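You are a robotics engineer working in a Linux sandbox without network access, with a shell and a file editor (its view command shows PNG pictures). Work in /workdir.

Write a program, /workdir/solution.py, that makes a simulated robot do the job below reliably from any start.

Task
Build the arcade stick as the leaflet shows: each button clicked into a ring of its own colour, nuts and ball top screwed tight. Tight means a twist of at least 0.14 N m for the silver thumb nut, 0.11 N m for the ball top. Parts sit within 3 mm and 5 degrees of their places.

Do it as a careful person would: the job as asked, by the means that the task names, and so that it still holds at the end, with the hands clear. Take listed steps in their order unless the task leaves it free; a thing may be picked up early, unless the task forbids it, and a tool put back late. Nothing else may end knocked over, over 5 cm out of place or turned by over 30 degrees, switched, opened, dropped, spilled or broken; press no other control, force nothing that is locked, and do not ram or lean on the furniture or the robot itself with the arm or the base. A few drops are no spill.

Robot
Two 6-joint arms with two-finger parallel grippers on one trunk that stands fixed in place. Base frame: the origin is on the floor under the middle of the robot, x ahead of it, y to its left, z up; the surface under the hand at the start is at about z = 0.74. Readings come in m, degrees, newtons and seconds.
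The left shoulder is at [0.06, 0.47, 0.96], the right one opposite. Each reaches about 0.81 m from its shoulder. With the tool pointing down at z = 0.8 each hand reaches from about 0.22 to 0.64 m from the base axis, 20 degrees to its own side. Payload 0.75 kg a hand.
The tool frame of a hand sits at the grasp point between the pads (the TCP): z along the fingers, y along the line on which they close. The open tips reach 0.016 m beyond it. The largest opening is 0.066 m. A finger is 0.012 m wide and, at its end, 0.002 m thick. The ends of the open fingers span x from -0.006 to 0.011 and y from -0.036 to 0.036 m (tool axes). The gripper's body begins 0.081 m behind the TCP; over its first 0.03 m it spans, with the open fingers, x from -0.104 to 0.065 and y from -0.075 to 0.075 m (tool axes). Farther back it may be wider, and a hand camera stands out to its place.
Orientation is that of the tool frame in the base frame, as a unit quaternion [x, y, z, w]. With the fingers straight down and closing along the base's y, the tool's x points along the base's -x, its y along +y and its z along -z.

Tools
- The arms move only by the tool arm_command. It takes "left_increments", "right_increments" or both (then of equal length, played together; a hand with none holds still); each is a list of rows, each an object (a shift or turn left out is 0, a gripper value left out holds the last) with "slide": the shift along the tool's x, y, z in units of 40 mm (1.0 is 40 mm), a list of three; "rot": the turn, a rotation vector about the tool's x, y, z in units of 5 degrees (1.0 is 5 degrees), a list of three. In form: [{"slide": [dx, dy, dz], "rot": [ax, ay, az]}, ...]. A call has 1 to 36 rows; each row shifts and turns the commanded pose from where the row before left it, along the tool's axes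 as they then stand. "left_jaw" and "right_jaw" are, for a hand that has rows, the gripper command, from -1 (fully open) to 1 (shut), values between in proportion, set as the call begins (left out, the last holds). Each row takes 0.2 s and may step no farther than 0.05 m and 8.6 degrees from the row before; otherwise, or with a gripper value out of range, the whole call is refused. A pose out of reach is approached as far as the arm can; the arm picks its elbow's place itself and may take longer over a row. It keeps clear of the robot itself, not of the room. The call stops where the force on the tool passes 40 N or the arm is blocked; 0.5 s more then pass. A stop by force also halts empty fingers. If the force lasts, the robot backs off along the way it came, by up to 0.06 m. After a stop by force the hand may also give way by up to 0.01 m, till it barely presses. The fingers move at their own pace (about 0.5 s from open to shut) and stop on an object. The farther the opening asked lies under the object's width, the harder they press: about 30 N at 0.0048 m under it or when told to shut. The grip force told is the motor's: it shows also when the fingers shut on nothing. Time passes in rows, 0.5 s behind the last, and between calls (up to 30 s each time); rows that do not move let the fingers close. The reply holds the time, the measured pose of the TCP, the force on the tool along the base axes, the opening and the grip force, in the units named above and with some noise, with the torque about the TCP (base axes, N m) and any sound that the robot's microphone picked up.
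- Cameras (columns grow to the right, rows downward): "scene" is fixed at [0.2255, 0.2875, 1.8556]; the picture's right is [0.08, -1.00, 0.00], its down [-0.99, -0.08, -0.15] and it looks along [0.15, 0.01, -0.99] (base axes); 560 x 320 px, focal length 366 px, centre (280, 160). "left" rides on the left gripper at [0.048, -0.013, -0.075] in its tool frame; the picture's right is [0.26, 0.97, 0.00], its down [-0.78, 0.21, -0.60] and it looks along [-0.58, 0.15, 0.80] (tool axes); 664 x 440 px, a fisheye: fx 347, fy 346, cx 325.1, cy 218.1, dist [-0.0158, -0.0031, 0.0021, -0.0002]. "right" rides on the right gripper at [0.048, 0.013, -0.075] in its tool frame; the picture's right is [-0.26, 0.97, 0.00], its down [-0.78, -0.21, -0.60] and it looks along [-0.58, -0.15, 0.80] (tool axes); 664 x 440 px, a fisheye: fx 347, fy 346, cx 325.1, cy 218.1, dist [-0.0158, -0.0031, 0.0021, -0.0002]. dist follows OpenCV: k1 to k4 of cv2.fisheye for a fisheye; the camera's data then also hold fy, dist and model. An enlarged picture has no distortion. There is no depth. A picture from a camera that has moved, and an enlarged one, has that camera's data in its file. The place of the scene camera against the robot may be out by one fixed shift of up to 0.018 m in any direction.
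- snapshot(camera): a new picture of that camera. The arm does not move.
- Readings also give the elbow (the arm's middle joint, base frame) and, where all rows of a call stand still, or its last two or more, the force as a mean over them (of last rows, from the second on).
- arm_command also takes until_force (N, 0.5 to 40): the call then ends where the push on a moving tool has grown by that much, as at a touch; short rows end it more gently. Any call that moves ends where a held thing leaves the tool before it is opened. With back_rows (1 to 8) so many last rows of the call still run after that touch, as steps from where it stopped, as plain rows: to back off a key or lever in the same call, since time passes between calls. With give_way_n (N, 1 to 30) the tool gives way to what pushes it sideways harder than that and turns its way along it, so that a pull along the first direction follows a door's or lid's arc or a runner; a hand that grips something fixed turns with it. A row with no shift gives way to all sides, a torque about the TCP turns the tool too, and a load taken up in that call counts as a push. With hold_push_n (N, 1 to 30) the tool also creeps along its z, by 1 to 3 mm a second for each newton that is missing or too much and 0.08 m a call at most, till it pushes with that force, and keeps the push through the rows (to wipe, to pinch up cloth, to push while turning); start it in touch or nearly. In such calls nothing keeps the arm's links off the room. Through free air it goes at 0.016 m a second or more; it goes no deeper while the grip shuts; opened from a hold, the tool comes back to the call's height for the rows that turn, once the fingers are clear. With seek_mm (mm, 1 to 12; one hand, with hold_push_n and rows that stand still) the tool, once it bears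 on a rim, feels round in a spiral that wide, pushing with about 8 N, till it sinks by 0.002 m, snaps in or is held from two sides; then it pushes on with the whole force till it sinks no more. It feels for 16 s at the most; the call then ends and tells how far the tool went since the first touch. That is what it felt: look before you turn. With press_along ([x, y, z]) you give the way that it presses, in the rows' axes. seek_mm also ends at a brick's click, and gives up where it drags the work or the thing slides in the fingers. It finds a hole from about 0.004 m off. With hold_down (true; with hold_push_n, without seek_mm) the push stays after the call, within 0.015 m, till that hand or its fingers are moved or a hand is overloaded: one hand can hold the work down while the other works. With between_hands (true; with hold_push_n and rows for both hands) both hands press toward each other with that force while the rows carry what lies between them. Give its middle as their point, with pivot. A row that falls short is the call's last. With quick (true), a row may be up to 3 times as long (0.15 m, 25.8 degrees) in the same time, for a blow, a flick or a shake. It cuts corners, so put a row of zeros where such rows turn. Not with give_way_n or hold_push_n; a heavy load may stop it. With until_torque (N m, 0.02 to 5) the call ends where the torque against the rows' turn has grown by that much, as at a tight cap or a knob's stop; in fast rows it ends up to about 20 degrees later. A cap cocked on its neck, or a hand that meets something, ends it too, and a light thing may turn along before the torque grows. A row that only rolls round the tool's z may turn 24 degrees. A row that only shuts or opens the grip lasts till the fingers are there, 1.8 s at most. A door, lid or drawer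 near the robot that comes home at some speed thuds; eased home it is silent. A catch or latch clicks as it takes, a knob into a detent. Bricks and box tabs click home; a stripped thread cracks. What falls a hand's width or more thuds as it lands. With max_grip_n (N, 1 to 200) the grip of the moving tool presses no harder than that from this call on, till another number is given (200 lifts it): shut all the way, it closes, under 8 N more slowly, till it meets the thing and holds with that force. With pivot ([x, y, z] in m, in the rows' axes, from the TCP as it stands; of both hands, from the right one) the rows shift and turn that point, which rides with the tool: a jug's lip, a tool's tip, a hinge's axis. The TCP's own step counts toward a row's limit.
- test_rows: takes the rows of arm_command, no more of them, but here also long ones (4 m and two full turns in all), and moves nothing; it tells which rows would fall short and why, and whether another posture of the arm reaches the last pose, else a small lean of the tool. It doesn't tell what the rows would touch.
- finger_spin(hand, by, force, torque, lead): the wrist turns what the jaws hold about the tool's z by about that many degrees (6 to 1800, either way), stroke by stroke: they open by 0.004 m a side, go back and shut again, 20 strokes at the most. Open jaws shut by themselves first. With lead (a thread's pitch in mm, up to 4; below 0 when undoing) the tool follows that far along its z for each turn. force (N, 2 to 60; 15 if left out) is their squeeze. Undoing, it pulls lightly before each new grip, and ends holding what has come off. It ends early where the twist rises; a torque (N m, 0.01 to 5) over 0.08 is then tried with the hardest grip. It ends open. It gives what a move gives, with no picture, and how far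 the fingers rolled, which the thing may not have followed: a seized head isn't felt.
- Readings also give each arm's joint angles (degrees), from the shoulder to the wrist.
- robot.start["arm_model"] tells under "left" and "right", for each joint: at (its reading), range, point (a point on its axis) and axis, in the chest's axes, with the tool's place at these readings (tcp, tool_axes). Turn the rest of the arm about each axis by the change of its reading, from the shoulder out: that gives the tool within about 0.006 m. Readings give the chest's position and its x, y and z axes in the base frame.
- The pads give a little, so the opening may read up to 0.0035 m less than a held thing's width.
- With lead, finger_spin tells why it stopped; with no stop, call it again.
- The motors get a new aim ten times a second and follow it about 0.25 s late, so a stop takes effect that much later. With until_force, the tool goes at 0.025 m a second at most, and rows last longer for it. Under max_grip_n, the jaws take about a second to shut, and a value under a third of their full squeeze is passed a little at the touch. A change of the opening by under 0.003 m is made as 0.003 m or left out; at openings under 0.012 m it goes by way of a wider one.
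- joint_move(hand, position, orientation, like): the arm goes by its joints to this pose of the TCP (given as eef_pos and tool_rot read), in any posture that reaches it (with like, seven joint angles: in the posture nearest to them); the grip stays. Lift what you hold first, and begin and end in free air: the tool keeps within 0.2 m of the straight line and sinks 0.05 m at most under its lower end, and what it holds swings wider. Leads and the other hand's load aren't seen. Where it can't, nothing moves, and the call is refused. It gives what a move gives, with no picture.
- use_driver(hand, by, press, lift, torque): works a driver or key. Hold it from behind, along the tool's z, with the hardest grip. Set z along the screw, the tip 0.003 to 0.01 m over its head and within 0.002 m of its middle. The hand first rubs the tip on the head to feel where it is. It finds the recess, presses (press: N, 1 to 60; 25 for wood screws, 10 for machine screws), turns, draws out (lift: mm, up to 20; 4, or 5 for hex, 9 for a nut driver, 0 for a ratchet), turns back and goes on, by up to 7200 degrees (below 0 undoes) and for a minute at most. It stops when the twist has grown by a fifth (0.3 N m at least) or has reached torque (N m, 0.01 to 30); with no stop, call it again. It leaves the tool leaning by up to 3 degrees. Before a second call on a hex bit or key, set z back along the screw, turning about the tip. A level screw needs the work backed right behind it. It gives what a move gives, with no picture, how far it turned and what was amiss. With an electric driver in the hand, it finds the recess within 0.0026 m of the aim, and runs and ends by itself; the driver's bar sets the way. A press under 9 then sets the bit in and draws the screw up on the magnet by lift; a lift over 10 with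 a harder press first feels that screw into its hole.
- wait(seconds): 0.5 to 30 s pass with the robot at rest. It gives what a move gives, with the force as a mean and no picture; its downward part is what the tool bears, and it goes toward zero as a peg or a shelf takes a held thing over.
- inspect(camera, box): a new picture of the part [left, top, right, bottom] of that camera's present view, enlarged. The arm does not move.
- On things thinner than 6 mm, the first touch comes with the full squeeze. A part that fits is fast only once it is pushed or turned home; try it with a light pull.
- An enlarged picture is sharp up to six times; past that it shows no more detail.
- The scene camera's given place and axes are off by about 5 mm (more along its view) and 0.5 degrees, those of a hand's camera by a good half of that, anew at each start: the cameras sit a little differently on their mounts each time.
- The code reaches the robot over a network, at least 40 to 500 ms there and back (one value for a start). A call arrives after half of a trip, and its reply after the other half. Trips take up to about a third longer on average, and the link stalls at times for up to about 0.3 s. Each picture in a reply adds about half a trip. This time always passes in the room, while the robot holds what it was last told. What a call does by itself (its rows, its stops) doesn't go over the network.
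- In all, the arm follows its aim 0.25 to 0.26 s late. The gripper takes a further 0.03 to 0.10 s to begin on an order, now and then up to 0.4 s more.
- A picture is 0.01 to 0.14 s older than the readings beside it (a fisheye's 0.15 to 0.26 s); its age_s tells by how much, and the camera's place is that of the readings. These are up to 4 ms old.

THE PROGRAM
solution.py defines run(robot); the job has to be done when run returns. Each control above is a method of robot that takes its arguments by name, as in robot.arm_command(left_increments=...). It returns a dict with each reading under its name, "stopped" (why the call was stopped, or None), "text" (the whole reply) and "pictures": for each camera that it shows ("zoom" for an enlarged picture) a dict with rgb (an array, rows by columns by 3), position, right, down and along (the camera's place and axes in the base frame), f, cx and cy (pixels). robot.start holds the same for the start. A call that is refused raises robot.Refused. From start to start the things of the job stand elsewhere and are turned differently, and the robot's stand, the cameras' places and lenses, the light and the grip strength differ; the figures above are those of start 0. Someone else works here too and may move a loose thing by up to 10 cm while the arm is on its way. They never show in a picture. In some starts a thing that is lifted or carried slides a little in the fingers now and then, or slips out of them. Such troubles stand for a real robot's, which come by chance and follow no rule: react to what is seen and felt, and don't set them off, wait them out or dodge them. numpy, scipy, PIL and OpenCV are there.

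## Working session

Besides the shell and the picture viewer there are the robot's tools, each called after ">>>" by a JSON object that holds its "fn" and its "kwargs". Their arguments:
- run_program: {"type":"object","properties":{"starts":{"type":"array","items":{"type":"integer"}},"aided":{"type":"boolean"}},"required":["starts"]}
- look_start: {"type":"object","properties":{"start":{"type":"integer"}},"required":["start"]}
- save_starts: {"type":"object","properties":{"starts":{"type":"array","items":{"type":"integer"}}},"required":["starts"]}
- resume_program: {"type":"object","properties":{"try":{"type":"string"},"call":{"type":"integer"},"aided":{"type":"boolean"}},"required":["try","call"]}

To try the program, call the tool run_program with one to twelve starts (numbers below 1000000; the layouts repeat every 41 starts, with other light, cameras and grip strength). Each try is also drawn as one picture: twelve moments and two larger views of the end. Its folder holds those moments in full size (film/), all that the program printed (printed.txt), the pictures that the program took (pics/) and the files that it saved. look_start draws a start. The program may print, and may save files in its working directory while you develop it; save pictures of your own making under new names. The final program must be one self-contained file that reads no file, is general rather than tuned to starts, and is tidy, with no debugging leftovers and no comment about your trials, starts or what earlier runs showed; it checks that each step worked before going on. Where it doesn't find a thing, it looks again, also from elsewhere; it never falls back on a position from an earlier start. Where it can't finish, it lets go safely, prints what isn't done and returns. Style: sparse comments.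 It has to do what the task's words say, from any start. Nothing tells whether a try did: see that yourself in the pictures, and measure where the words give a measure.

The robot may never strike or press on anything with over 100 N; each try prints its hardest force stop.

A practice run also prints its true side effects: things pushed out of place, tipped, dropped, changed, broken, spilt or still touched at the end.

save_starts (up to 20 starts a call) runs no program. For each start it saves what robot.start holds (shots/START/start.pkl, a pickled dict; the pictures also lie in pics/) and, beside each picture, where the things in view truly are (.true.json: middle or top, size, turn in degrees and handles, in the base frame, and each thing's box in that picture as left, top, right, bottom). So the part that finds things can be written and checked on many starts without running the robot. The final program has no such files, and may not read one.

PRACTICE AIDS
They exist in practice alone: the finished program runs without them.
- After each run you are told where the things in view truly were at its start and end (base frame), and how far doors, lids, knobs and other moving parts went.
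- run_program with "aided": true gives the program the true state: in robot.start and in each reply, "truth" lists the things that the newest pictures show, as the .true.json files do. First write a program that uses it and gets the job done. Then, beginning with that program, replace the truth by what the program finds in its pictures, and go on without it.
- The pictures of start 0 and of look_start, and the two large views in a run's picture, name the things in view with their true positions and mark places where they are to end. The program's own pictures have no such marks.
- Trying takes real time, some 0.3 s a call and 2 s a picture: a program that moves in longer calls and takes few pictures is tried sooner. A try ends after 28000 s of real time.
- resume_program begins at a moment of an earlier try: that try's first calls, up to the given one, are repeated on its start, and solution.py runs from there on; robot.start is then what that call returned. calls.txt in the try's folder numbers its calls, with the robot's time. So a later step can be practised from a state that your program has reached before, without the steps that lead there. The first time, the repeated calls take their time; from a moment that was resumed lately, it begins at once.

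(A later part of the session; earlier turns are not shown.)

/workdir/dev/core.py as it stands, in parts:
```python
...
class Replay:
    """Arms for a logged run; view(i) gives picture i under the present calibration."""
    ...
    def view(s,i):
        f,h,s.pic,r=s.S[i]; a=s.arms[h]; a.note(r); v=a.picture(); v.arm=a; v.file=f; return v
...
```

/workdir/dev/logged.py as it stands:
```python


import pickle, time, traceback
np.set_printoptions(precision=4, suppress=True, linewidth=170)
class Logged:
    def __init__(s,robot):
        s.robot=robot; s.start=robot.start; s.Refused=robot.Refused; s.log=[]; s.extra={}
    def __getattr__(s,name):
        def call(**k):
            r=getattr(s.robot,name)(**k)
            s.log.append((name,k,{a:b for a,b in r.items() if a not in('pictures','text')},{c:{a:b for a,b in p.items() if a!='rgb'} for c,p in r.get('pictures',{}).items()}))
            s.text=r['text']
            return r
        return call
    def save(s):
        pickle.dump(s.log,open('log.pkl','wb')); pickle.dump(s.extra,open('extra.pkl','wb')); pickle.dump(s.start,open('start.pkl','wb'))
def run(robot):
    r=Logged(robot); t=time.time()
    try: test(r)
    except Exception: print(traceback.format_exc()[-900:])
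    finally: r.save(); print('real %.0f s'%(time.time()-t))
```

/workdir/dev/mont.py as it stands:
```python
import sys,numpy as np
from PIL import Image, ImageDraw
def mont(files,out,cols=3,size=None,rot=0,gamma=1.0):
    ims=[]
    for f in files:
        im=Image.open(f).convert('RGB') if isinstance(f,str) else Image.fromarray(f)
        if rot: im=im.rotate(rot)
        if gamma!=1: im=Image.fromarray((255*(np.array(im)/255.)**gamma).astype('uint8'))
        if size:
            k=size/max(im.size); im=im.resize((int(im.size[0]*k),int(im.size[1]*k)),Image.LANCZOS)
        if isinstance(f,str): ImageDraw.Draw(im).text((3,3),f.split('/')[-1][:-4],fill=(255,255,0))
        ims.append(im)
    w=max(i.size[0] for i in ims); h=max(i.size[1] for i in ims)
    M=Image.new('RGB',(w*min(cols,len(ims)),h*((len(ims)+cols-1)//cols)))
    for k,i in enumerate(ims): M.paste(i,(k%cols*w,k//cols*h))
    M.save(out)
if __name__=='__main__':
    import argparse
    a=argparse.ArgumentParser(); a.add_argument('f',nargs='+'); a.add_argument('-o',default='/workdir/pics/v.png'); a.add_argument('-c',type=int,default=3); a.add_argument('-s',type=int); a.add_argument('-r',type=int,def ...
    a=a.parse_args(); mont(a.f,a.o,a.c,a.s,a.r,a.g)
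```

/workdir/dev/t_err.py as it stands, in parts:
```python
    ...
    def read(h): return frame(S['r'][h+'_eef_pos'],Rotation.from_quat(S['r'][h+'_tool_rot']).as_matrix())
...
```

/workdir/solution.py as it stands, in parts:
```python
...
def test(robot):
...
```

>>> {"fn": "run_program", "kwargs": {"starts": [1,2,5,6,8,12,13,14,18,19], "aided": true}}

```text
start 1: the program ran to its end; ended at 40 s after 26 calls; force stops 0; side effects: none; picture: runs/011_start1/film.png
truly, at the start (base frame, m): steel weight middle [0.589, 0.216, 0.756], turned -124.0 degrees; encoder board middle [0.612, 0.398, 0.755], turned -1.0 degrees; lever unit middle [0.551, 0.694, 0.794], turned 77.0 degrees; button panel middle [0.405, 0.628, 0.772], turned -90.0 degrees; dust washer middle [0.57, 0.128, 0.761], turned 90.0 degrees; shaft sleeve middle [0.563, 0.057, 0.762], turned 54.0 degrees; silver thumb nut middle [0.327, 0.172, 0.755], turned -27.0 degrees; silver thumb nut middle [0.518, 0.084, 0.755], turned -25.0 degrees; silver thumb nut middle [0.581, -0.092, 0.755], turned 155.0 degrees; silver thumb nut middle [0.525, -0.007, 0.755], turned -79.0 degrees; red arcade button middle [0.436, 0.081, 0.763], turned 102.0 degrees; red arcade button middle [0.338, -0.05, 0.763], turned -18.0 degrees; yellow arcade button middle [0.356, -0.143, 0.756], turned -11.0 degrees; yellow arcade button middle [0.465, 0.024, 0.763], turned 84.0 degrees; green arcade button middle [0.59, 0.014, 0.763], turned -5.0 degrees; green arcade button middle [0.276, 0.068, 0.756], turned -93.0 degrees
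truly, at the end (base frame, m): steel weight middle [0.589, 0.216, 0.756], turned -124.0 degrees; encoder board middle [0.612, 0.398, 0.755], turned -1.0 degrees; lever unit middle [0.551, 0.694, 0.794], turned 77.0 degrees; button panel middle [0.405, 0.628, 0.772], turned -90.0 degrees; dust washer middle [0.57, 0.128, 0.761], turned 90.0 degrees; shaft sleeve middle [0.563, 0.057, 0.762], turned 54.0 degrees; silver thumb nut middle [0.327, 0.172, 0.755], turned -27.0 degrees; silver thumb nut middle [0.518, 0.084, 0.755], turned -25.0 degrees; silver thumb nut middle [0.581, -0.092, 0.755], turned 155.0 degrees; silver thumb nut middle [0.525, -0.007, 0.755], turned -79.0 degrees; red arcade button middle [0.436, 0.081, 0.763], turned 102.0 degrees; red arcade button middle [0.338, -0.05, 0.763], turned -18.0 degrees; yellow arcade button middle [0.356, -0.143, 0.756], turned -11.0 degrees; yellow arcade button middle [0.465, 0.024, 0.763], turned 84.0 degrees; green arcade button middle [0.59, 0.014, 0.763], turned -5.0 degrees; green arcade button middle [0.276, 0.068, 0.756], turned -93.0 degrees
fingers 0.84 [ 5.   1.2 -0.4 -0.1 -0.2  0.3]
left panel span 123 0.55 988 [ 5.4 -9.1  1.8 -0.5 -0.3 -2.1]
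fingers 0.9 [-0.1 -0.2  0.4 -0.1  0.1  0.1]
left panel span 25 0.93 141 [ 1.   9.5 -0.4 -0.4  0.7  0.1]
fingers 0.71 [ 0.1  0.1  0.3 -0.1  0.1 -0.1]
left case span 51 0.59 298 [-4.8 -4.3 -0.4 -0.4  0.8 -0.3]
fingers 0.64 [ 0.2 -0.  -0.1  0.2  0.1 -0.1]
left case span 18 0.41 533 [-0.9 -4.5 -2.7 -0.   4.2  0.4]
fingers 0.67 [-0.9 -2.9  2.7 -0.1 -0.1 -0. ]
right panel span 235 0.32 1160 [ 0.8 -3.9 -3.4  0.2  2.2 -0.5]
right case span 186 0.56 807 [-4.1 -0.4 -7.3  0.4  2.2 -0.6]
fingers 0.64 [-0.1 -0.1  0.1  0.   0.  -0. ]
right panel span 34 0.37 1265 [ 7.8  1.7  6.8 -0.2 -0.6 -0.2]
right case span 22 0.54 804 [ 4.9  2.1  4.3  0.3  0.1 -0.5]
fingers 0.56 [-1.6 -0.3  1.6 -0.1  0.  -0. ]
right case span 9 0.61 204 [-3.3 -2.   0.2  0.3  0.5  0.3]
fingers 0.69 [-0.   0.   0.1  0.   0.  -0. ]
right panel span 15 0.09 273 [30.  -2.6  2.1  0.3  0.8  3.1]
right case span 6 0.49 654 [-0.9 -0.4 -1.5  0.2  0.2  0.1]
fingers 0.68 [ 0.   0.1  0.1  0.1 -0.  -0.1]
right case span 7 0.3 102 [ 2.1  0.2 -0.7  0.3  0.5 -0.5]
fingers 0.61 [ 0.   0.  -0.1 -0.  -0.  -0. ]
[ 3.8  4.9 -0.6  0.   0.   0.1] [ 3.2  5.3  0.2 -0.  -0.   0.2]
real 48 s

start 2: the program ran to its end; ended at 35 s after 26 calls; force stops 0; side effects: none; picture: runs/011_start2/film.png
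truly, at the start (base frame, m): steel weight middle [0.61, 0.309, 0.756], turned 30.0 degrees; encoder board middle [0.629, 0.48, 0.755], turned -59.0 degrees; lever unit middle [0.569, 0.606, 0.794], turned -139.0 degrees; button panel middle [0.405, 0.578, 0.772], turned -90.0 degrees; dust washer middle [0.57, 0.078, 0.761], turned 90.0 degrees; shaft sleeve middle [0.389, -0.09, 0.762], turned 74.0 degrees; silver thumb nut middle [0.288, -0.02, 0.75], turned -140.0 degrees; silver thumb nut middle [0.514, 0.075, 0.755], turned -144.0 degrees; silver thumb nut middle [0.337, -0.151, 0.755], turned -14.0 degrees; silver thumb nut middle [0.557, -0.126, 0.755], turned -143.0 degrees; red arcade button middle [0.415, 0.023, 0.763], turned 90.0 degrees; red arcade button middle [0.345, -0.042, 0.763], turned 90.0 degrees; yellow arcade button middle [0.298, 0.155, 0.763], turned 138.0 degrees; yellow arcade button middle [0.501, -0.094, 0.763], turned -11.0 degrees; green arcade button middle [0.345, -0.107, 0.763], turned 90.0 degrees; green arcade button middle [0.46, -0.19, 0.756], turned 180.0 degrees
truly, at the end (base frame, m): steel weight middle [0.61, 0.309, 0.756], turned 30.0 degrees; encoder board middle [0.629, 0.48, 0.755], turned -59.0 degrees; lever unit middle [0.569, 0.606, 0.794], turned -139.0 degrees; button panel middle [0.405, 0.578, 0.772], turned -90.0 degrees; dust washer middle [0.57, 0.078, 0.761], turned 90.0 degrees; shaft sleeve middle [0.389, -0.09, 0.762], turned 74.0 degrees; silver thumb nut middle [0.288, -0.02, 0.75], turned -140.0 degrees; silver thumb nut middle [0.514, 0.075, 0.755], turned -144.0 degrees; silver thumb nut middle [0.337, -0.151, 0.755], turned -14.0 degrees; silver thumb nut middle [0.557, -0.126, 0.755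], turned -143.0 degrees; red arcade button middle [0.415, 0.023, 0.763], turned 90.0 degrees; red arcade button middle [0.345, -0.042, 0.763], turned 90.0 degrees; yellow arcade button middle [0.298, 0.155, 0.763], turned 138.0 degrees; yellow arcade button middle [0.501, -0.094, 0.763], turned -11.0 degrees; green arcade button middle [0.345, -0.107, 0.763], turned 90.0 degrees; green arcade button middle [0.46, -0.19, 0.756], turned 180.0 degrees
fingers 0.91 [-1.4  3.6 -4.4 -0.1 -0.1  0.1]
left panel span 122 0.6 984 [ 12.3 -12.1   1.8  -1.6  -0.8  -0.4]
fingers 0.96 [-0.  -0.   0.1 -0.   0.1  0. ]
left panel span 29 0.13 163 [12.5 13.3 -1.1  0.1  0.6 -7.5]
left case span 72 0.42 271 [-4.8  5.   0.4 -0.1  1.2 -0.7]
fingers 0.88 [ 0.   0.   0.1 -0.1  0.  -0. ]
left case span 63 0.79 276 [-5.1  7.9  2.2  0.5  0.2 -0.6]
fingers 0.7 [ 0.1 -0.  -0.   0.1  0.  -0.1]
left case span 21 0.69 450 [ 2.9 -1.2  0.6  0.4 -0.4  0.1]
fingers 0.88 [-5.7 -1.9  6.3  0.2 -0.1 -0.3]
right panel span 225 0.08 468 [ 30.2 -68.8   2.4   0.7  -0.7   2.6]
right case span 179 0.59 674 [-5.1 -4.9 -0.7 -0.5  0.3  0.2]
fingers 0.84 [ 0.  -0.1  0.2  0.   0.1  0.1]
right panel span 36 0.36 1265 [ 1.7  5.1  6.4 -0.  -1.4 -0.2]
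right case span 22 0.5 803 [ 3.   1.7  3.1  0.4 -0.6  0.1]
fingers 0.87 [ 0.  0. -0. -0.  0.  0.]
right panel span 19 0.27 531 [-0.3  1.7  1.5  0.2 -0.6 -0.8]
right case span 9 0.45 629 [-0.5  0.1 -1.5  0.1  0.   0. ]
fingers 0.91 [ 0.  -0.1  0.1  0.1  0.1  0.1]
right panel span 16 0.32 1131 [ 0.9  1.1  0.4 -0.5 -0.7 -1.2]
right case span 6 0.5 803 [ 1.1 -1.  -1.1  0.   0.2 -0.3]
fingers 0.93 [ 0.   0.  -0.   0.  -0.1 -0. ]
fingers 0.94 [-0.   0.  -0.1 -0.  -0.1 -0. ]
[ 1.6  4.3 -1.7  0.  -0.   0.1] [ 4.   1.6 -1.8 -0.  -0.   0.6]
real 48 s

start 5: the program ran to its end; ended at 34 s after 26 calls; force stops 0; side effects: none; picture: runs/011_start5/film.png
truly, at the start (base frame, m): steel weight middle [0.59, 0.359, 0.756], turned -176.0 degrees; encoder board middle [0.758, 0.527, 0.747], turned -70.0 degrees; lever unit middle [0.548, 0.532, 0.794], turned 65.0 degrees; button panel middle [0.405, 0.578, 0.772], turned -90.0 degrees; dust washer middle [0.57, 0.078, 0.761], turned 90.0 degrees; shaft sleeve middle [0.368, -0.091, 0.762], turned 37.0 degrees; silver thumb nut middle [0.32, 0.253, 0.755], turned 15.0 degrees; silver thumb nut middle [0.498, 0.018, 0.755], turned -80.0 degrees; silver thumb nut middle [0.448, -0.018, 0.755], turned 97.0 degrees; silver thumb nut middle [0.493, -0.038, 0.755], turned -104.0 degrees; red arcade button middle [0.415, 0.023, 0.763], turned 90.0 degrees; red arcade button middle [0.345, -0.042, 0.763], turned 90.0 degrees; yellow arcade button middle [0.298, 0.089, 0.763], turned -107.0 degrees; yellow arcade button middle [0.561, 0.011, 0.763], turned -82.0 degrees; green arcade button middle [0.319, -0.103, 0.763], turned -144.0 degrees; green arcade button middle [0.476, 0.104, 0.763], turned -147.0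 degrees
truly, at the end (base frame, m): steel weight middle [0.59, 0.359, 0.756], turned -176.0 degrees; encoder board middle [0.758, 0.527, 0.747], turned -70.0 degrees; lever unit middle [0.548, 0.532, 0.794], turned 65.0 degrees; button panel middle [0.405, 0.578, 0.772], turned -90.0 degrees; dust washer middle [0.57, 0.078, 0.761], turned 90.0 degrees; shaft sleeve middle [0.368, -0.091, 0.762], turned 37.0 degrees; silver thumb nut middle [0.32, 0.253, 0.755], turned 15.0 degrees; silver thumb nut middle [0.498, 0.018, 0.755], turned -80.0 degrees; silver thumb nut middle [0.448, -0.018, 0.755], turned 97.0 degrees; silver thumb nut middle [0.493, -0.038, 0.755], turned -104.0 degrees; red arcade button middle [0.415, 0.023, 0.763], turned 90.0 degrees; red arcade button middle [0.345, -0.042, 0.763], turned 90.0 degrees; yellow arcade button middle [0.298, 0.089, 0.763], turned -107.0 degrees; yellow arcade button middle [0.561, 0.011, 0.763], turned -82.0 degrees; green arcade button middle [0.319, -0.103, 0.763], turned -144.0 degrees; green arcade button middle [0.476, 0.104, 0.763], turned -147.0 degrees
fingers 0.9 [ 3.8  1.5 -3.5 -0.1 -0.3 -0.1]
left panel span 122 0.59 1022 [ 3.1 -3.1  0.5  0.7 -0.1  0.9]
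fingers 0.96 [-0.  -0.   0.1 -0.1  0.1 -0.1]
left panel span 31 0.27 156 [ 14.2 -10.2  -0.1   0.   -0.   -0.3]
left case span 73 0.44 261 [ 4.5 -8.6 -1.  -0.7  1.5 -0.5]
fingers 0.81 [ 0.1  0.   0.1 -0.1  0.1 -0.1]
left case span 64 0.78 298 [ -6.4 -10.5   0.5  -0.5   0.    0.6]
fingers 0.65 [ 0.1  0.  -0.1  0.1  0.1 -0. ]
left case span 22 0.63 456 [-2.4 -1.9 -1.2 -0.3 -0.2  0.1]
fingers 0.9 [ 2.4  0.6  0.6  0.2 -0.  -0. ]
right panel span 225 0.07 597 [ 78.  -19.3   0.1  -0.6   1.3  -3.1]
right case span 178 0.5 752 [-4.9 -3.5 -4.8 -0.3  2.5 -1.1]
fingers 0.87 [ 0.1 -0.1  0.1 -0.1  0.1  0.1]
right panel span 34 0.32 1265 [ -4.  -21.9  -4.6  -0.3   1.3   0.5]
right case span 20 0.49 803 [-1.7 -3.8 -5.5 -1.   1.1  0.1]
fingers 0.87 [ 0.  0. -0. -0.  0.  0.]
right panel span 19 0.32 142 [ 8.3 -9.   5.4  1.9  1.  -2.3]
right case span 9 0.4 520 [ 0.9  0.9 -1.1  0.1  0.1 -0.5]
fingers 0.87 [ 0.  -0.1  0.2  0.  -0.   0.1]
right panel span 18 0.29 970 [ 2.8  5.   1.9 -0.4 -0.5 -0.3]
right case span 9 0.47 802 [ 0.8  0.4 -0.   0.   0.4 -0.1]
fingers 0.94 [ 0.   0.1  0.   0.  -0.  -0.1]
right case span 9 0.35 128 [-2.4 -0.2 -0.2  0.1  0.3 -0. ]
fingers 0.94 [-0.   0.  -0.1 -0.  -0.  -0. ]
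[-1.8  3.6  2.8 -0.   0.   1.2] [-6.8  2.3  1.2  0.   0.   1.1]
real 44 s

start 6: the program ran to its end; ended at 40 s after 26 calls; force stops 0; side effects: none; picture: runs/011_start6/film.png
truly, at the start (base frame, m): steel weight middle [0.6, 0.098, 0.756], turned -65.0 degrees; encoder board middle [0.632, 0.435, 0.754], turned 96.0 degrees; lever unit middle [0.542, 0.585, 0.794], turned 96.0 degrees; button panel middle [0.405, 0.478, 0.772], turned -90.0 degrees; dust washer middle [0.57, -0.022, 0.761], turned 90.0 degrees; shaft sleeve middle [0.598, -0.109, 0.762], turned 146.0 degrees; silver thumb nut middle [0.303, -0.016, 0.755], turned -94.0 degrees; silver thumb nut middle [0.544, -0.07, 0.755], turned 154.0 degrees; silver thumb nut middle [0.558, -0.154, 0.755], turned 50.0 degrees; silver thumb nut middle [0.519, -0.235, 0.755], turned -155.0 degrees; red arcade button middle [0.415, -0.077, 0.763], turned 90.0 degrees; red arcade button middle [0.319, -0.137, 0.763], turned 43.0 degrees; yellow arcade button middle [0.273, 0.071, 0.756], turned -87.0 degrees; yellow arcade button middle [0.494, -0.093, 0.763], turned -88.0 degrees; green arcade button middle [0.462, -0.227, 0.763], turned -86.0 degrees; green arcade button middle [0.316, 0.163, 0.763], turned -82.0 degrees
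truly, at the end (base frame, m): steel weight middle [0.6, 0.098, 0.756], turned -65.0 degrees; encoder board middle [0.632, 0.435, 0.754], turned 96.0 degrees; lever unit middle [0.542, 0.585, 0.794], turned 96.0 degrees; button panel middle [0.405, 0.478, 0.772], turned -90.0 degrees; dust washer middle [0.57, -0.022, 0.761], turned 90.0 degrees; shaft sleeve middle [0.598, -0.109, 0.762], turned 146.0 degrees; silver thumb nut middle [0.303, -0.016, 0.755], turned -94.0 degrees; silver thumb nut middle [0.544, -0.07, 0.755], turned 154.0 degrees; silver thumb nut middle [0.558, -0.154, 0.755], turned 50.0 degrees; silver thumb nut middle [0.519, -0.235, 0.755], turned -155.0 degrees; red arcade button middle [0.415, -0.077, 0.763], turned 90.0 degrees; red arcade button middle [0.319, -0.137, 0.763], turned 43.0 degrees; yellow arcade button middle [0.273, 0.071, 0.756], turned -87.0 degrees; yellow arcade button middle [0.494, -0.093, 0.763], turned -88.0 degrees; green arcade button middle [0.462, -0.227, 0.763], turned -86.0 degrees; green arcade button middle [0.316, 0.163, 0.763], turned -82.0 degrees
fingers 0.92 [ 3.8 -0.4  3.6  0.1 -0.1 -0.1]
left panel span 120 0.61 993 [ 8.5 -5.8  1.4 -0.6 -1.1  1.9]
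fingers 0.93 [-0.  -0.   0.2 -0.1  0.  -0. ]
left panel span 28 0.38 140 [14.  -5.   2.  -0.1 -0.2 -0.1]
left case span 76 0.77 137 [12.2  6.   2.   0.3  0.7  1.1]
fingers 0.8 [ 0.1  0.1  0.2 -0.1 -0.  -0.1]
left case span 36 0.56 334 [-22.4 -13.7   2.5  -0.8   0.4  -0.3]
fingers 0.66 [ 0.1 -0.  -0.1  0.1  0.1 -0.1]
left case span 11 0.58 442 [-0.  -1.9 -5.7  1.   0.9  0.1]
fingers 0.82 [-0.8  3.2 -1.6  0.2 -0.1  0. ]
right case span 173 0.5 617 [ -2.6 -10.3  10.4   3.    2.5   1.4]
fingers 0.88 [ 0.1 -0.1  0.2 -0.   0.1  0.1]
right panel span 24 0.13 1163 [26.1  3.   3.4 -0.4 -0.6  0.5]
right case span 15 0.48 850 [10.9  6.1  5.2  2.  -0.4  0.8]
fingers 0.88 [ 0.1 -0.  -0.1 -0.1 -0.   0. ]
right case span 9 0.44 509 [-0.5  2.7  0.5  0.6 -0.3  0.8]
fingers 0.9 [-0.  -0.  -0.   0.1  0.2  0. ]
right case span 9 0.58 561 [ 1.7 -0.  -1.1  0.5 -0.3  0.4]
fingers 0.93 [0.  0.  0.  0.1 0.  0. ]
fingers 0.93 [-0.   0.  -0.   0.1 -0.1  0. ]
[ 0.2 12.7  2.7  0.   0.  -0.3] [-14.7  -1.5  -0.6  -0.   -0.   -0.3]
real 50 s

start 8: the program ran to its end; ended at 38 s after 26 calls; force stops 0; side effects: none; picture: runs/011_start8/film.png
truly, at the start (base frame, m): steel weight middle [0.544, 0.086, 0.756], turned -141.0 degrees; encoder board middle [0.563, 0.386, 0.755], turned 17.0 degrees; lever unit middle [0.493, 0.458, 0.794], turned -93.0 degrees; button panel middle [0.355, 0.428, 0.772], turned -90.0 degrees; dust washer middle [0.52, -0.072, 0.761], turned 90.0 degrees; shaft sleeve middle [0.42, -0.144, 0.762], turned 164.0 degrees; silver thumb nut middle [0.408, -0.036, 0.755], turned 2.0 degrees; silver thumb nut middle [0.486, -0.12, 0.755], turned -45.0 degrees; silver thumb nut middle [0.541, -0.217, 0.755], turned -169.0 degrees; silver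 thumb nut middle [0.549, -0.141, 0.755], turned -27.0 degrees; red arcade button middle [0.349, -0.13, 0.763], turned -8.0 degrees; red arcade button middle [0.353, -0.182, 0.763], turned -13.0 degrees; yellow arcade button middle [0.272, 0.064, 0.763], turned 80.0 degrees; yellow arcade button middle [0.423, -0.229, 0.763], turned -157.0 degrees; green arcade button middle [0.284, -0.254, 0.763], turned -156.0 degrees; green arcade button middle [0.528, -0.34, 0.756], turned 39.0 degrees
truly, at the end (base frame, m): steel weight middle [0.544, 0.086, 0.756], turned -141.0 degrees; encoder board middle [0.563, 0.386, 0.755], turned 17.0 degrees; lever unit middle [0.493, 0.458, 0.794], turned -93.0 degrees; button panel middle [0.355, 0.428, 0.772], turned -90.0 degrees; dust washer middle [0.52, -0.072, 0.761], turned 90.0 degrees; shaft sleeve middle [0.42, -0.144, 0.762], turned 164.0 degrees; silver thumb nut middle [0.408, -0.036, 0.755], turned 2.0 degrees; silver thumb nut middle [0.486, -0.12, 0.755], turned -45.0 degrees; silver thumb nut middle [0.541, -0.217, 0.755], turned -169.0 degrees; silver thumb nut middle [0.549, -0.141, 0.755], turned -27.0 degrees; red arcade button middle [0.349, -0.13, 0.763], turned -8.0 degrees; red arcade button middle [0.353, -0.182, 0.763], turned -13.0 degrees; yellow arcade button middle [0.272, 0.064, 0.763], turned 80.0 degrees; yellow arcade button middle [0.423, -0.229, 0.763], turned -157.0 degrees; green arcade button middle [0.284, -0.254, 0.763], turned -156.0 degrees; green arcade button middle [0.528, -0.34, 0.756], turned 39.0 degrees
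fingers 0.84 [-1.3  0.4 -6.3  0.   0.   0.1]
left panel span 118 0.52 1082 [-3.3 13.6 -3.7  4.1  1.3 -2.9]
fingers 0.94 [ 0.  -0.1  0.1 -0.   0.   0.1]
left panel span 32 0.47 176 [14.  -4.2  1.2  0.6  1.1  0.7]
fingers 0.78 [ 0.1  0.2  0.5 -0.   0.  -0.2]
left case span 58 0.49 351 [ -9.5 -16.5  -7.9  -0.    1.6  -3. ]
fingers 0.63 [ 0.1  0.1 -0.2  0.   0.2  0.1]
left case span 14 0.45 570 [-7.4 -9.4 -5.5  0.4  1.3  0.9]
fingers 0.87 [-0.7  0.1  4.5 -0.3  0.   0.1]
right case span 162 0.67 518 [-7.9  9.9  5.8  1.   3.  -1. ]
fingers 0.9 [ 0.1 -0.   0.2  0.  -0.   0. ]
right panel span 20 0.33 1161 [-20.1  -7.8 -10.6  -0.1   0.6   1.8]
right case span 12 0.53 765 [-4.5 -1.  -1.6 -0.3  1.2  0.2]
fingers 0.9 [-0.   0.  -0.1  0.1 -0.   0. ]
right case span 9 0.51 564 [-1.2 -1.4 -0.5  0.2  0.  -0.1]
fingers 0.83 [-0.  -0.  -0.1  0.1 -0.1 -0. ]
right panel span 13 0.21 522 [-13.4 -11.8  -3.7   0.    0.2   0.4]
right case span 6 0.54 807 [-0.1  0.2 -0.8  0.1 -0.  -0. ]
fingers 0.94 [ 0.   0.  -0.  -0.  -0.1 -0. ]
right case span 10 0.4 99 [-0.2 -1.  -1.7 -0.   1.5  0.2]
fingers 0.96 [-0.   0.  -0.1 -0.   0.  -0. ]
[-0.8 -3.1  0.7  0.   0.   0.5] [11.9 -1.7 10.5 -0.   0.  -0.9]
real 47 s

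start 12: the program ran to its end; ended at 43 s after 26 calls; force stops 0; side effects: none; picture: runs/011_start12/film.png
truly, at the start (base frame, m): steel weight middle [0.595, 0.112, 0.756], turned -52.0 degrees; encoder board middle [0.587, 0.239, 0.755], turned 29.0 degrees; lever unit middle [0.578, 0.487, 0.794], turned 33.0 degrees; button panel middle [0.405, 0.378, 0.772], turned -90.0 degrees; dust washer middle [0.57, -0.122, 0.761], turned 90.0 degrees; shaft sleeve middle [0.596, -0.19, 0.762], turned 99.0 degrees; silver thumb nut middle [0.286, -0.203, 0.749], turned -8.0 degrees; silver thumb nut middle [0.434, -0.357, 0.755], turned -128.0 degrees; silver thumb nut middle [0.51, -0.221, 0.755], turned 52.0 degrees; silver thumb nut middle [0.512, -0.344, 0.755], turned 157.0 degrees; red arcade button middle [0.345, -0.242, 0.763], turned 90.0 degrees; yellow arcade button middle [0.335, -0.095, 0.763], turned -20.0 degrees; yellow arcade button middle [0.415, -0.307, 0.763], turned 90.0 degrees; green arcade button middle [0.364, -0.323, 0.763], turned 70.0 degrees; green arcade button middle [0.296, -0.335, 0.763], turned 93.0 degrees; blue arcade button middle [0.415, -0.242, 0.763], turned 90.0 degrees
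truly, at the end (base frame, m): steel weight middle [0.595, 0.112, 0.756], turned -52.0 degrees; encoder board middle [0.587, 0.239, 0.755], turned 29.0 degrees; lever unit middle [0.578, 0.487, 0.794], turned 33.0 degrees; button panel middle [0.405, 0.378, 0.772], turned -90.0 degrees; dust washer middle [0.57, -0.122, 0.761], turned 90.0 degrees; shaft sleeve middle [0.596, -0.19, 0.762], turned 99.0 degrees; silver thumb nut middle [0.286, -0.203, 0.749], turned -8.0 degrees; silver thumb nut middle [0.434, -0.357, 0.755], turned -128.0 degrees; silver thumb nut middle [0.512, -0.344, 0.755], turned 157.0 degrees; red arcade button middle [0.487, -0.125, 0.763], turned -41.0 degrees; red arcade button middle [0.345, -0.242, 0.763], turned 90.0 degrees; yellow arcade button middle [0.335, -0.095, 0.763], turned -20.0 degrees; yellow arcade button middle [0.415, -0.307, 0.763], turned 90.0 degrees; green arcade button middle [0.364, -0.323, 0.763], turned 70.0 degrees; green arcade button middle [0.296, -0.335, 0.763], turned 93.0 degrees; blue arcade button middle [0.345, -0.177, 0.763], turned 90.0 degrees
fingers 0.88 [-2.3 -0.2 -1.2 -0.2 -0.1  0.1]
left panel span 121 0.59 951 [ 8.3 -6.2  1.8 -0.5  0.   2.5]
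fingers 0.91 [-0.  -0.1  0.2 -0.1  0.1 -0. ]
left panel span 26 0.07 243 [ 16.7 -13.   -1.5  -0.2   0.5   8.7]
left case span 79 0.84 159 [16.9  1.1  4.   2.1  0.7  1.7]
fingers 0.8 [ 0.   0.2  0.3 -0.   0.  -0.2]
left case span 31 0.58 374 [-27.3 -12.   -5.7  -1.5  -0.2  -0.3]
fingers 0.55 [ 0.1 -0.   0.   0.1  0.  -0. ]
left case span 11 0.49 529 [ 3.7 -5.2  1.4  0.   0.7  0.5]
fingers 0.75 [ 0.5 -0.4  0.1  0.3  0.1 -0.1]
right case span 166 0.42 508 [-5.9  0.6  6.3  1.3 -0.6  2.5]
fingers 0.83 [ 0.  -0.1  0.3 -0.1  0.2  0.1]
right panel span 200 0.31 1162 [-28.1  -0.2  12.7   1.5  -0.1   3.9]
right case span 166 0.43 767 [-14.2  -2.3   5.4   1.7   0.4   3.8]
fingers 0.86 [ 0.  -0.  -0.2 -0.1 -0.   0. ]
right case span 169 0.47 547 [-19.   -7.    2.3   1.9   0.5   4.5]
fingers 0.83 [ 0.  -0.   0.   0.   0.1  0. ]
right panel span 23 0.16 403 [ -0.5 -22.3  -3.4   0.1  -0.   -0.1]
right case span 17 0.44 809 [ -0.3 -14.5  -3.9  -1.5   0.4   0.7]
fingers 0.89 [ 0.  -0.   0.1  0.1  0.1 -0. ]
right case span 27 0.32 157 [ -4.2 -17.8  -7.9  -2.2  -0.4   0.6]
fingers 0.88 [-0.   0.  -0.   0.1 -0.   0. ]
[ 0.4  8.  -0.9  0.   0.  -2.2] [ 8.2  2.6  3.2 -0.  -0.  -2.2]
real 56 s

start 13: the program ran to its end; ended at 33 s after 26 calls; force stops 0; side effects: none; picture: runs/011_start13/film.png
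truly, at the start (base frame, m): steel weight middle [0.576, 0.131, 0.756], turned 98.0 degrees; encoder board middle [0.644, 0.289, 0.752], turned -92.0 degrees; lever unit middle [0.554, 0.418, 0.794], turned -40.0 degrees; button panel middle [0.405, 0.378, 0.772], turned -90.0 degrees; dust washer middle [0.57, -0.122, 0.761], turned 90.0 degrees; shaft sleeve middle [0.541, -0.341, 0.762], turned 158.0 degrees; silver thumb nut middle [0.281, -0.097, 0.75], turned 101.0 degrees; silver thumb nut middle [0.575, -0.167, 0.755], turned -177.0 degrees; silver thumb nut middle [0.461, -0.21, 0.755], turned -42.0 degrees; silver thumb nut middle [0.527, -0.197, 0.755], turned -20.0 degrees; red arcade button middle [0.489, -0.144, 0.763], turned -49.0 degrees; red arcade button middle [0.316, -0.315, 0.763], turned 91.0 degrees; yellow arcade button middle [0.316, 0.073, 0.763], turned -42.0 degrees; yellow arcade button middle [0.485, -0.32, 0.763], turned 45.0 degrees; green arcade button middle [0.397, -0.331, 0.763], turned 17.0 degrees; green arcade button middle [0.431, -0.1, 0.763], turned -16.0 degrees
truly, at the end (base frame, m): steel weight middle [0.576, 0.131, 0.756], turned 98.0 degrees; encoder board middle [0.644, 0.289, 0.752], turned -92.0 degrees; lever unit middle [0.554, 0.418, 0.794], turned -40.0 degrees; button panel middle [0.405, 0.378, 0.772], turned -90.0 degrees; dust washer middle [0.57, -0.122, 0.761], turned 90.0 degrees; shaft sleeve middle [0.541, -0.341, 0.762], turned 158.0 degrees; silver thumb nut middle [0.281, -0.097, 0.75], turned 101.0 degrees; silver thumb nut middle [0.575, -0.167, 0.755], turned -177.0 degrees; silver thumb nut middle [0.461, -0.21, 0.755], turned -42.0 degrees; silver thumb nut middle [0.527, -0.197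, 0.755], turned -20.0 degrees; red arcade button middle [0.489, -0.144, 0.763], turned -49.0 degrees; red arcade button middle [0.316, -0.315, 0.763], turned 91.0 degrees; yellow arcade button middle [0.316, 0.073, 0.763], turned -42.0 degrees; yellow arcade button middle [0.485, -0.32, 0.763], turned 45.0 degrees; green arcade button middle [0.397, -0.331, 0.763], turned 17.0 degrees; green arcade button middle [0.431, -0.1, 0.763], turned -16.0 degrees
fingers 0.89 [ 0.1 -2.3  1.9  0.  -0.   0.4]
left panel span 121 0.6 904 [ -1.5 -18.    4.2  -3.4   2.    2.8]
fingers 0.92 [-0.  -0.1  0.1 -0.1  0.   0.1]
left panel span 25 0.45 173 [12.3  0.7  1.2  0.1  0.5  0.4]
left case span 79 0.79 166 [19.9  3.9  0.5 -0.2 -0.5  1.2]
fingers 0.74 [ 0.   0.2  0.3  0.1 -0.  -0.1]
left case span 33 0.53 373 [-10.9  -0.5   1.2  -0.5   1.3  -0.4]
fingers 0.56 [ 0.1 -0.   0.   0.1  0.  -0. ]
left case span 11 0.33 506 [ 1.7 -4.7 -0.6 -0.5  0.7 -0.3]
fingers 0.8 [-2.1  3.3 -0.5  0.2 -0.2  0.3]
right case span 166 0.53 542 [ -8.8 -23.4  -9.1  -1.9   0.1   3.2]
fingers 0.85 [ 0.1 -0.1  0.3 -0.1  0.2  0.1]
right panel span 25 0.33 1162 [16.8  6.5  6.2  0.4 -1.3  0.7]
right case span 15 0.44 753 [ 5.   1.1  2.6  1.  -0.   0.8]
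fingers 0.87 [ 0.  -0.  -0.1 -0.1  0.   0. ]
right case span 20 0.49 417 [ 9.1  8.5 -1.1  1.3 -1.6  1.1]
fingers 0.75 [ 0.   0.   0.   0.1  0.1 -0. ]
right panel span 17 0.17 368 [13.8  1.5 -3.1 -1.3  0.4  0.2]
right case span 10 0.46 785 [ 1.  -0.1  0.4  0.3  0.1 -0.1]
fingers 0.92 [ 0.  -0.   0.   0.1 -0.1  0. ]
fingers 0.93 [-0.   0.  -0.   0.  -0.1  0. ]
[12.3  8.4  0.4  0.   0.  -0.5] [ 5.2  2.1  2.8 -0.   0.  -0.8]
real 44 s

start 14: the program ran to its end; ended at 39 s after 26 calls; force stops 0; side effects: none; picture: runs/011_start14/film.png
truly, at the start (base frame, m): steel weight middle [0.591, 0.187, 0.756], turned -118.0 degrees; encoder board middle [0.654, 0.359, 0.752], turned 13.0 degrees; lever unit middle [0.548, 0.382, 0.794], turned -162.0 degrees; button panel middle [0.405, 0.378, 0.772], turned -90.0 degrees; dust washer middle [0.57, -0.122, 0.761], turned 90.0 degrees; shaft sleeve middle [0.594, -0.191, 0.762], turned -107.0 degrees; silver thumb nut middle [0.283, -0.332, 0.75], turned 97.0 degrees; silver thumb nut middle [0.512, -0.142, 0.755], turned -146.0 degrees; silver thumb nut middle [0.55, -0.205, 0.755], turned -29.0 degrees; silver thumb nut middle [0.479, -0.229, 0.755], turned -52.0 degrees; red arcade button middle [0.415, -0.177, 0.763], turned 90.0 degrees; red arcade button middle [0.319, -0.254, 0.763], turned 117.0 degrees; yellow arcade button middle [0.445, -0.105, 0.763], turned -177.0 degrees; yellow arcade button middle [0.435, -0.327, 0.763], turned 132.0 degrees; green arcade button middle [0.345, -0.307, 0.763], turned 90.0 degrees; green arcade button middle [0.311, 0.055, 0.763], turned 81.0 degrees
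truly, at the end (base frame, m): steel weight middle [0.591, 0.187, 0.756], turned -118.0 degrees; encoder board middle [0.654, 0.359, 0.752], turned 13.0 degrees; lever unit middle [0.548, 0.382, 0.794], turned -162.0 degrees; button panel middle [0.405, 0.378, 0.772], turned -90.0 degrees; dust washer middle [0.57, -0.122, 0.761], turned 90.0 degrees; shaft sleeve middle [0.594, -0.191, 0.762], turned -107.0 degrees; silver thumb nut middle [0.283, -0.332, 0.75], turned 97.0 degrees; silver thumb nut middle [0.512, -0.142, 0.755], turned -146.0 degrees; silver thumb nut middle [0.55, -0.205, 0.755], turned -29.0 degrees; silver thumb nut middle [0.479, -0.229, 0.755], turned -52.0 degrees; red arcade button middle [0.415, -0.177, 0.763], turned 90.0 degrees; red arcade button middle [0.319, -0.254, 0.763], turned 117.0 degrees; yellow arcade button middle [0.445, -0.105, 0.763], turned -177.0 degrees; yellow arcade button middle [0.435, -0.327, 0.763], turned 132.0 degrees; green arcade button middle [0.345, -0.307, 0.763], turned 90.0 degrees; green arcade button middle [0.311, 0.055, 0.763], turned 81.0 degrees
fingers 0.91 [-1.2  5.  -2.8  0.2 -0.  -0.2]
left panel span 121 0.57 1058 [ 4.7  0.6 -1.3  1.4  0.5 -3.7]
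fingers 0.95 [ 0.  -0.   0.1 -0.1 -0.1 -0. ]
left panel span 27 0.46 146 [5.6 5.9 1.4 0.2 0.6 0.1]
fingers 0.78 [ 0.   0.2  0.3 -0.   0.  -0.2]
left case span 63 0.58 413 [-1.9 -7.4 -8.2  0.2  0.4 -1.6]
fingers 0.56 [ 0.1 -0.  -0.1  0.   0.1 -0. ]
left case span 11 0.6 557 [-2.6  1.2 -2.7  0.3  0.8  0.5]
fingers 0.83 [-0.3 -1.3 -0.2  0.1 -0.2  0.1]
right case span 164 0.43 518 [-8.5 19.8 11.3  2.1  0.3 -1.8]
fingers 0.88 [ 0.  -0.1  0.3 -0.   0.2  0.1]
right panel span 199 0.15 1162 [-21.3  33.8   9.6   1.4   1.    1.9]
right case span 165 0.41 752 [-13.9  20.1   8.9   2.5  -0.   -0.4]
fingers 0.91 [ 0.   0.  -0.1 -0.1  0.   0.1]
right case span 168 0.44 512 [-13.1  18.8   5.2  -0.3   3.6   2.3]
fingers 0.85 [ 0.  -0.   0.   0.1  0.1  0. ]
right panel span 202 0.09 418 [-41.8 -52.7  -2.4  -1.2  -0.4   8.4]
right case span 163 0.33 747 [-2.7 16.7  5.2 -0.4 -2.6 -2.6]
fingers 0.94 [-0.   0.  -0.1  0.1 -0.  -0. ]
right case span 185 0.1 207 [-52.1 -48.6   3.    0.1  -0.1  -1.4]
fingers 0.95 [-0.   0.  -0.1  0.  -0.1  0. ]
[ 8.7 -0.1 -1.6  0.   0.  -0.7] [19.7 -0.1  3.3 -0.  -0.  -1. ]
real 43 s

start 18: the program ran to its end; ended at 39 s after 26 calls; force stops 0; side effects: none; picture: runs/011_start18/film.png
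truly, at the start (base frame, m): steel weight middle [0.609, 0.252, 0.756], turned 96.0 degrees; encoder board middle [0.67, 0.472, 0.755], turned 111.0 degrees; lever unit middle [0.581, 0.563, 0.794], turned -169.0 degrees; button panel middle [0.455, 0.578, 0.772], turned -90.0 degrees; dust washer middle [0.62, 0.078, 0.761], turned 90.0 degrees; shaft sleeve middle [0.502, -0.103, 0.762], turned -175.0 degrees; silver thumb nut middle [0.579, -0.173, 0.75], turned -6.0 degrees; silver thumb nut middle [0.556, 0.071, 0.755], turned -146.0 degrees; silver thumb nut middle [0.458, -0.15, 0.755], turned 163.0 degrees; silver thumb nut middle [0.403, -0.125, 0.755], turned 96.0 degrees; red arcade button middle [0.465, 0.023, 0.763], turned 90.0 degrees; red arcade button middle [0.566, -0.045, 0.763], turned 100.0 degrees; yellow arcade button middle [0.395, 0.088, 0.763], turned 90.0 degrees; yellow arcade button middle [0.353, -0.028, 0.763], turned 112.0 degrees; green arcade button middle [0.352, -0.108, 0.763], turned 20.0 degrees; green arcade button middle [0.373, 0.141, 0.763], turned -90.0 degrees
truly, at the end (base frame, m): steel weight middle [0.609, 0.252, 0.756], turned 96.0 degrees; encoder board middle [0.67, 0.472, 0.755], turned 111.0 degrees; lever unit middle [0.581, 0.563, 0.794], turned -169.0 degrees; button panel middle [0.455, 0.578, 0.772], turned -90.0 degrees; dust washer middle [0.62, 0.078, 0.761], turned 90.0 degrees; shaft sleeve middle [0.502, -0.103, 0.762], turned -175.0 degrees; silver thumb nut middle [0.579, -0.173, 0.75], turned -6.0 degrees; silver thumb nut middle [0.556, 0.071, 0.755], turned -146.0 degrees; silver thumb nut middle [0.458, -0.15, 0.755], turned 163.0 degrees; silver thumb nut middle [0.403, -0.125, 0.755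], turned 96.0 degrees; red arcade button middle [0.465, 0.023, 0.763], turned 90.0 degrees; red arcade button middle [0.566, -0.045, 0.763], turned 100.0 degrees; yellow arcade button middle [0.395, 0.088, 0.763], turned 90.0 degrees; yellow arcade button middle [0.353, -0.028, 0.763], turned 112.0 degrees; green arcade button middle [0.352, -0.108, 0.763], turned 20.0 degrees; green arcade button middle [0.373, 0.141, 0.763], turned -90.0 degrees
fingers 0.93 [-0.4 -0.  -0.8 -0.   0.1 -0.1]
left panel span 125 0.61 1003 [ 5.2 -4.1 -1.3  0.7 -0.3 -1.6]
fingers 0.9 [ 0.  -0.1  0.1  0.1 -0.   0.1]
left panel span 24 0.94 128 [-0.2  8.7 -0.7 -0.7  0.6 -0. ]
fingers 0.84 [ 0.   0.1  0.1 -0.  -0.  -0.1]
left case span 56 0.74 281 [-3.1 -5.3  0.6  0.2 -0.1  0.3]
fingers 0.71 [ 0.   0.  -0.1  0.   0.  -0. ]
left case span 14 0.63 538 [ 1.7 -1.5  1.7  0.2 -0.8  0.3]
fingers 0.81 [ 0.3 -1.1  2.8 -0.2 -0.1  0.1]
right panel span 229 0.24 1008 [-15.8  -0.6  -1.7  -1.1  -1.8   1.6]
right case span 183 0.48 824 [-2.6  5.7 -1.4 -0.3 -1.2  2.1]
fingers 0.83 [ 0.1  0.   0.  -0.1 -0.   0.1]
right panel span 30 0.37 1265 [-4.4 -5.8  3.9 -0.8 -1.  -0. ]
right case span 20 0.47 806 [-1.6  0.5  1.7 -0.3 -0.2 -0.1]
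fingers 0.77 [ 0.2  0.  -0.4  0.1  0.1 -0. ]
right case span 9 0.53 209 [-3.7 -2.9 -3.1 -0.3  0.4  0.1]
fingers 0.86 [ 0.  -0.1  0.3  0.   0.   0.1]
right panel span 11 0.26 999 [-0.1  0.9  0.3 -0.3 -0.3 -0. ]
right case span 6 0.46 803 [ 0.1  0.2 -0.5 -0.1  0.  -0.1]
fingers 0.91 [ 0.   0.   0.1  0.   0.  -0. ]
right case span 7 0.37 111 [ 1.3 -0.2 -1.1  0.2  0.2 -0.1]
fingers 0.92 [ 0.   0.  -0.1  0.   0.  -0. ]
[-0.   3.6  0.3  0.   0.   0.5] [ 0.7  1.4  1.  -0.  -0.   0.7]
real 49 s

start 19: the program ran to its end; ended at 35 s after 26 calls; force stops 0; side effects: none; picture: runs/011_start19/film.png
truly, at the start (base frame, m): steel weight middle [0.603, 0.193, 0.756], turned -92.0 degrees; encoder board middle [0.533, 0.416, 0.755], turned -25.0 degrees; lever unit middle [0.536, 0.539, 0.794], turned 93.0 degrees; button panel middle [0.405, 0.528, 0.772], turned -90.0 degrees; dust washer middle [0.57, 0.028, 0.761], turned 90.0 degrees; shaft sleeve middle [0.437, -0.186, 0.762], turned -38.0 degrees; silver thumb nut middle [0.634, -0.203, 0.751], turned -163.0 degrees; silver thumb nut middle [0.559, -0.027, 0.755], turned -26.0 degrees; silver thumb nut middle [0.508, -0.074, 0.755], turned 19.0 degrees; silver thumb nut middle [0.459, -0.098, 0.755], turned 116.0 degrees; red arcade button middle [0.493, -0.203, 0.763], turned 10.0 degrees; red arcade button middle [0.323, -0.089, 0.763], turned -35.0 degrees; yellow arcade button middle [0.271, 0.079, 0.756], turned -52.0 degrees; yellow arcade button middle [0.395, -0.142, 0.763], turned 174.0 degrees; green arcade button middle [0.345, -0.157, 0.763], turned 90.0 degrees; green arcade button middle [0.439, 0.034, 0.763], turned -177.0 degrees
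truly, at the end (base frame, m): steel weight middle [0.603, 0.193, 0.756], turned -92.0 degrees; encoder board middle [0.533, 0.416, 0.755], turned -25.0 degrees; lever unit middle [0.536, 0.539, 0.794], turned 93.0 degrees; button panel middle [0.405, 0.528, 0.772], turned -90.0 degrees; dust washer middle [0.57, 0.028, 0.761], turned 90.0 degrees; shaft sleeve middle [0.437, -0.186, 0.762], turned -38.0 degrees; silver thumb nut middle [0.634, -0.203, 0.751], turned -163.0 degrees; silver thumb nut middle [0.559, -0.027, 0.755], turned -26.0 degrees; silver thumb nut middle [0.508, -0.074, 0.755], turned 19.0 degrees; silver thumb nut middle [0.459, -0.098, 0.755], turned 116.0 degrees; red arcade button middle [0.493, -0.203, 0.763], turned 10.0 degrees; red arcade button middle [0.323, -0.089, 0.763], turned -35.0 degrees; yellow arcade button middle [0.271, 0.079, 0.756], turned -52.0 degrees; yellow arcade button middle [0.395, -0.142, 0.763], turned 174.0 degrees; green arcade button middle [0.345, -0.157, 0.763], turned 90.0 degrees; green arcade button middle [0.439, 0.034, 0.763], turned -177.0 degrees
fingers 0.9 [ 2.   0.5 -1.9 -0.   0.1  0.1]
left panel span 122 0.52 1032 [11.8  2.5  0.5  0.4 -2.2  1.1]
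fingers 0.91 [-0.  -0.1  0.1 -0.   0.1  0. ]
left panel span 28 0.15 231 [28.1 -2.9 -2.3 -0.1  2.8  3.1]
left case span 74 0.13 273 [58.5 40.4 -8.5  0.5 -1.4 -1.7]
fingers 0.79 [ 0.1 -0.   0.2 -0.  -0.  -0. ]
left case span 67 0.57 322 [-14.5  -6.5  -4.5   0.2   1.3   0.1]
fingers 0.63 [ 0.1  0.  -0.2  0.   0.1  0. ]
left case span 20 0.52 450 [-2.6  2.   3.1 -0.8 -1.5  0.3]
fingers 0.76 [-1.2 -4.1  4.1  0.2  0.3 -0.1]
right panel span 225 0.28 1054 [13.2 -7.   5.4  0.3  3.3 -2. ]
right case span 177 0.35 825 [ 0.6 -3.9 -2.1  1.   2.3 -2.5]
fingers 0.83 [-0.  -0.1  0.2 -0.2  0.  -0.1]
right panel span 220 0.33 1162 [ 22.1 -12.5   2.4   0.5   2.6  -2.7]
right case span 179 0.44 867 [ 6.5 -5.9 -8.4  0.9  2.6 -3. ]
fingers 0.77 [ 0.  -0.  -0.1 -0.  -0.  -0. ]
right case span 177 0.69 220 [11.7  2.7  5.9  2.8  2.2 -3.2]
fingers 0.87 [ 0.  -0.   0.2  0.   0.   0. ]
right panel span 35 0.27 784 [-10.6 -22.1  -2.3  -2.    1.4   0.7]
right case span 23 0.49 832 [-3.2 -4.5 -5.2 -1.6  0.9  0.8]
fingers 0.91 [0.1 0.  0.1 0.1 0.  0. ]
right case span 15 0.49 127 [ 4.2 -3.1 -4.  -0.8 -0.7 -3.3]
fingers 0.93 [-0.  0. -0.  0. -0.  0.]
[-6.2  4.2  2.4  0.   0.   0.9] [-8.1  8.5 -0.1  0.   0.   0.6]
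real 44 s
```

```bash
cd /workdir
python3 - <<'E'
s=open('/workdir/dev/logged.py').read()
s=s[:s.index('def run(robot)')]+'''def run(robot):
    import sys
    r=Logged(robot); t=time.time(); out=sys.stdout; sys.stdout=open('log.txt','w',buffering=1); r.say=lambda *a:print(*a,file=out)
    globals()['LOG']=r
    try: test(r)
    except Exception: print(traceback.format_exc()); r.say(traceback.format_exc()[-400:])
    finally: sys.stdout=out; r.save(); print('real %.0f s'%(time.time()-t))
'''
open('/workdir/dev/logged.py','w').write(s)
E
python3 dev/mont.py $(ls runs/011_start8/pics/*.png | grep -v 000_) -c 4 -s 480 -g 0.8
```

```text
(no output)
```

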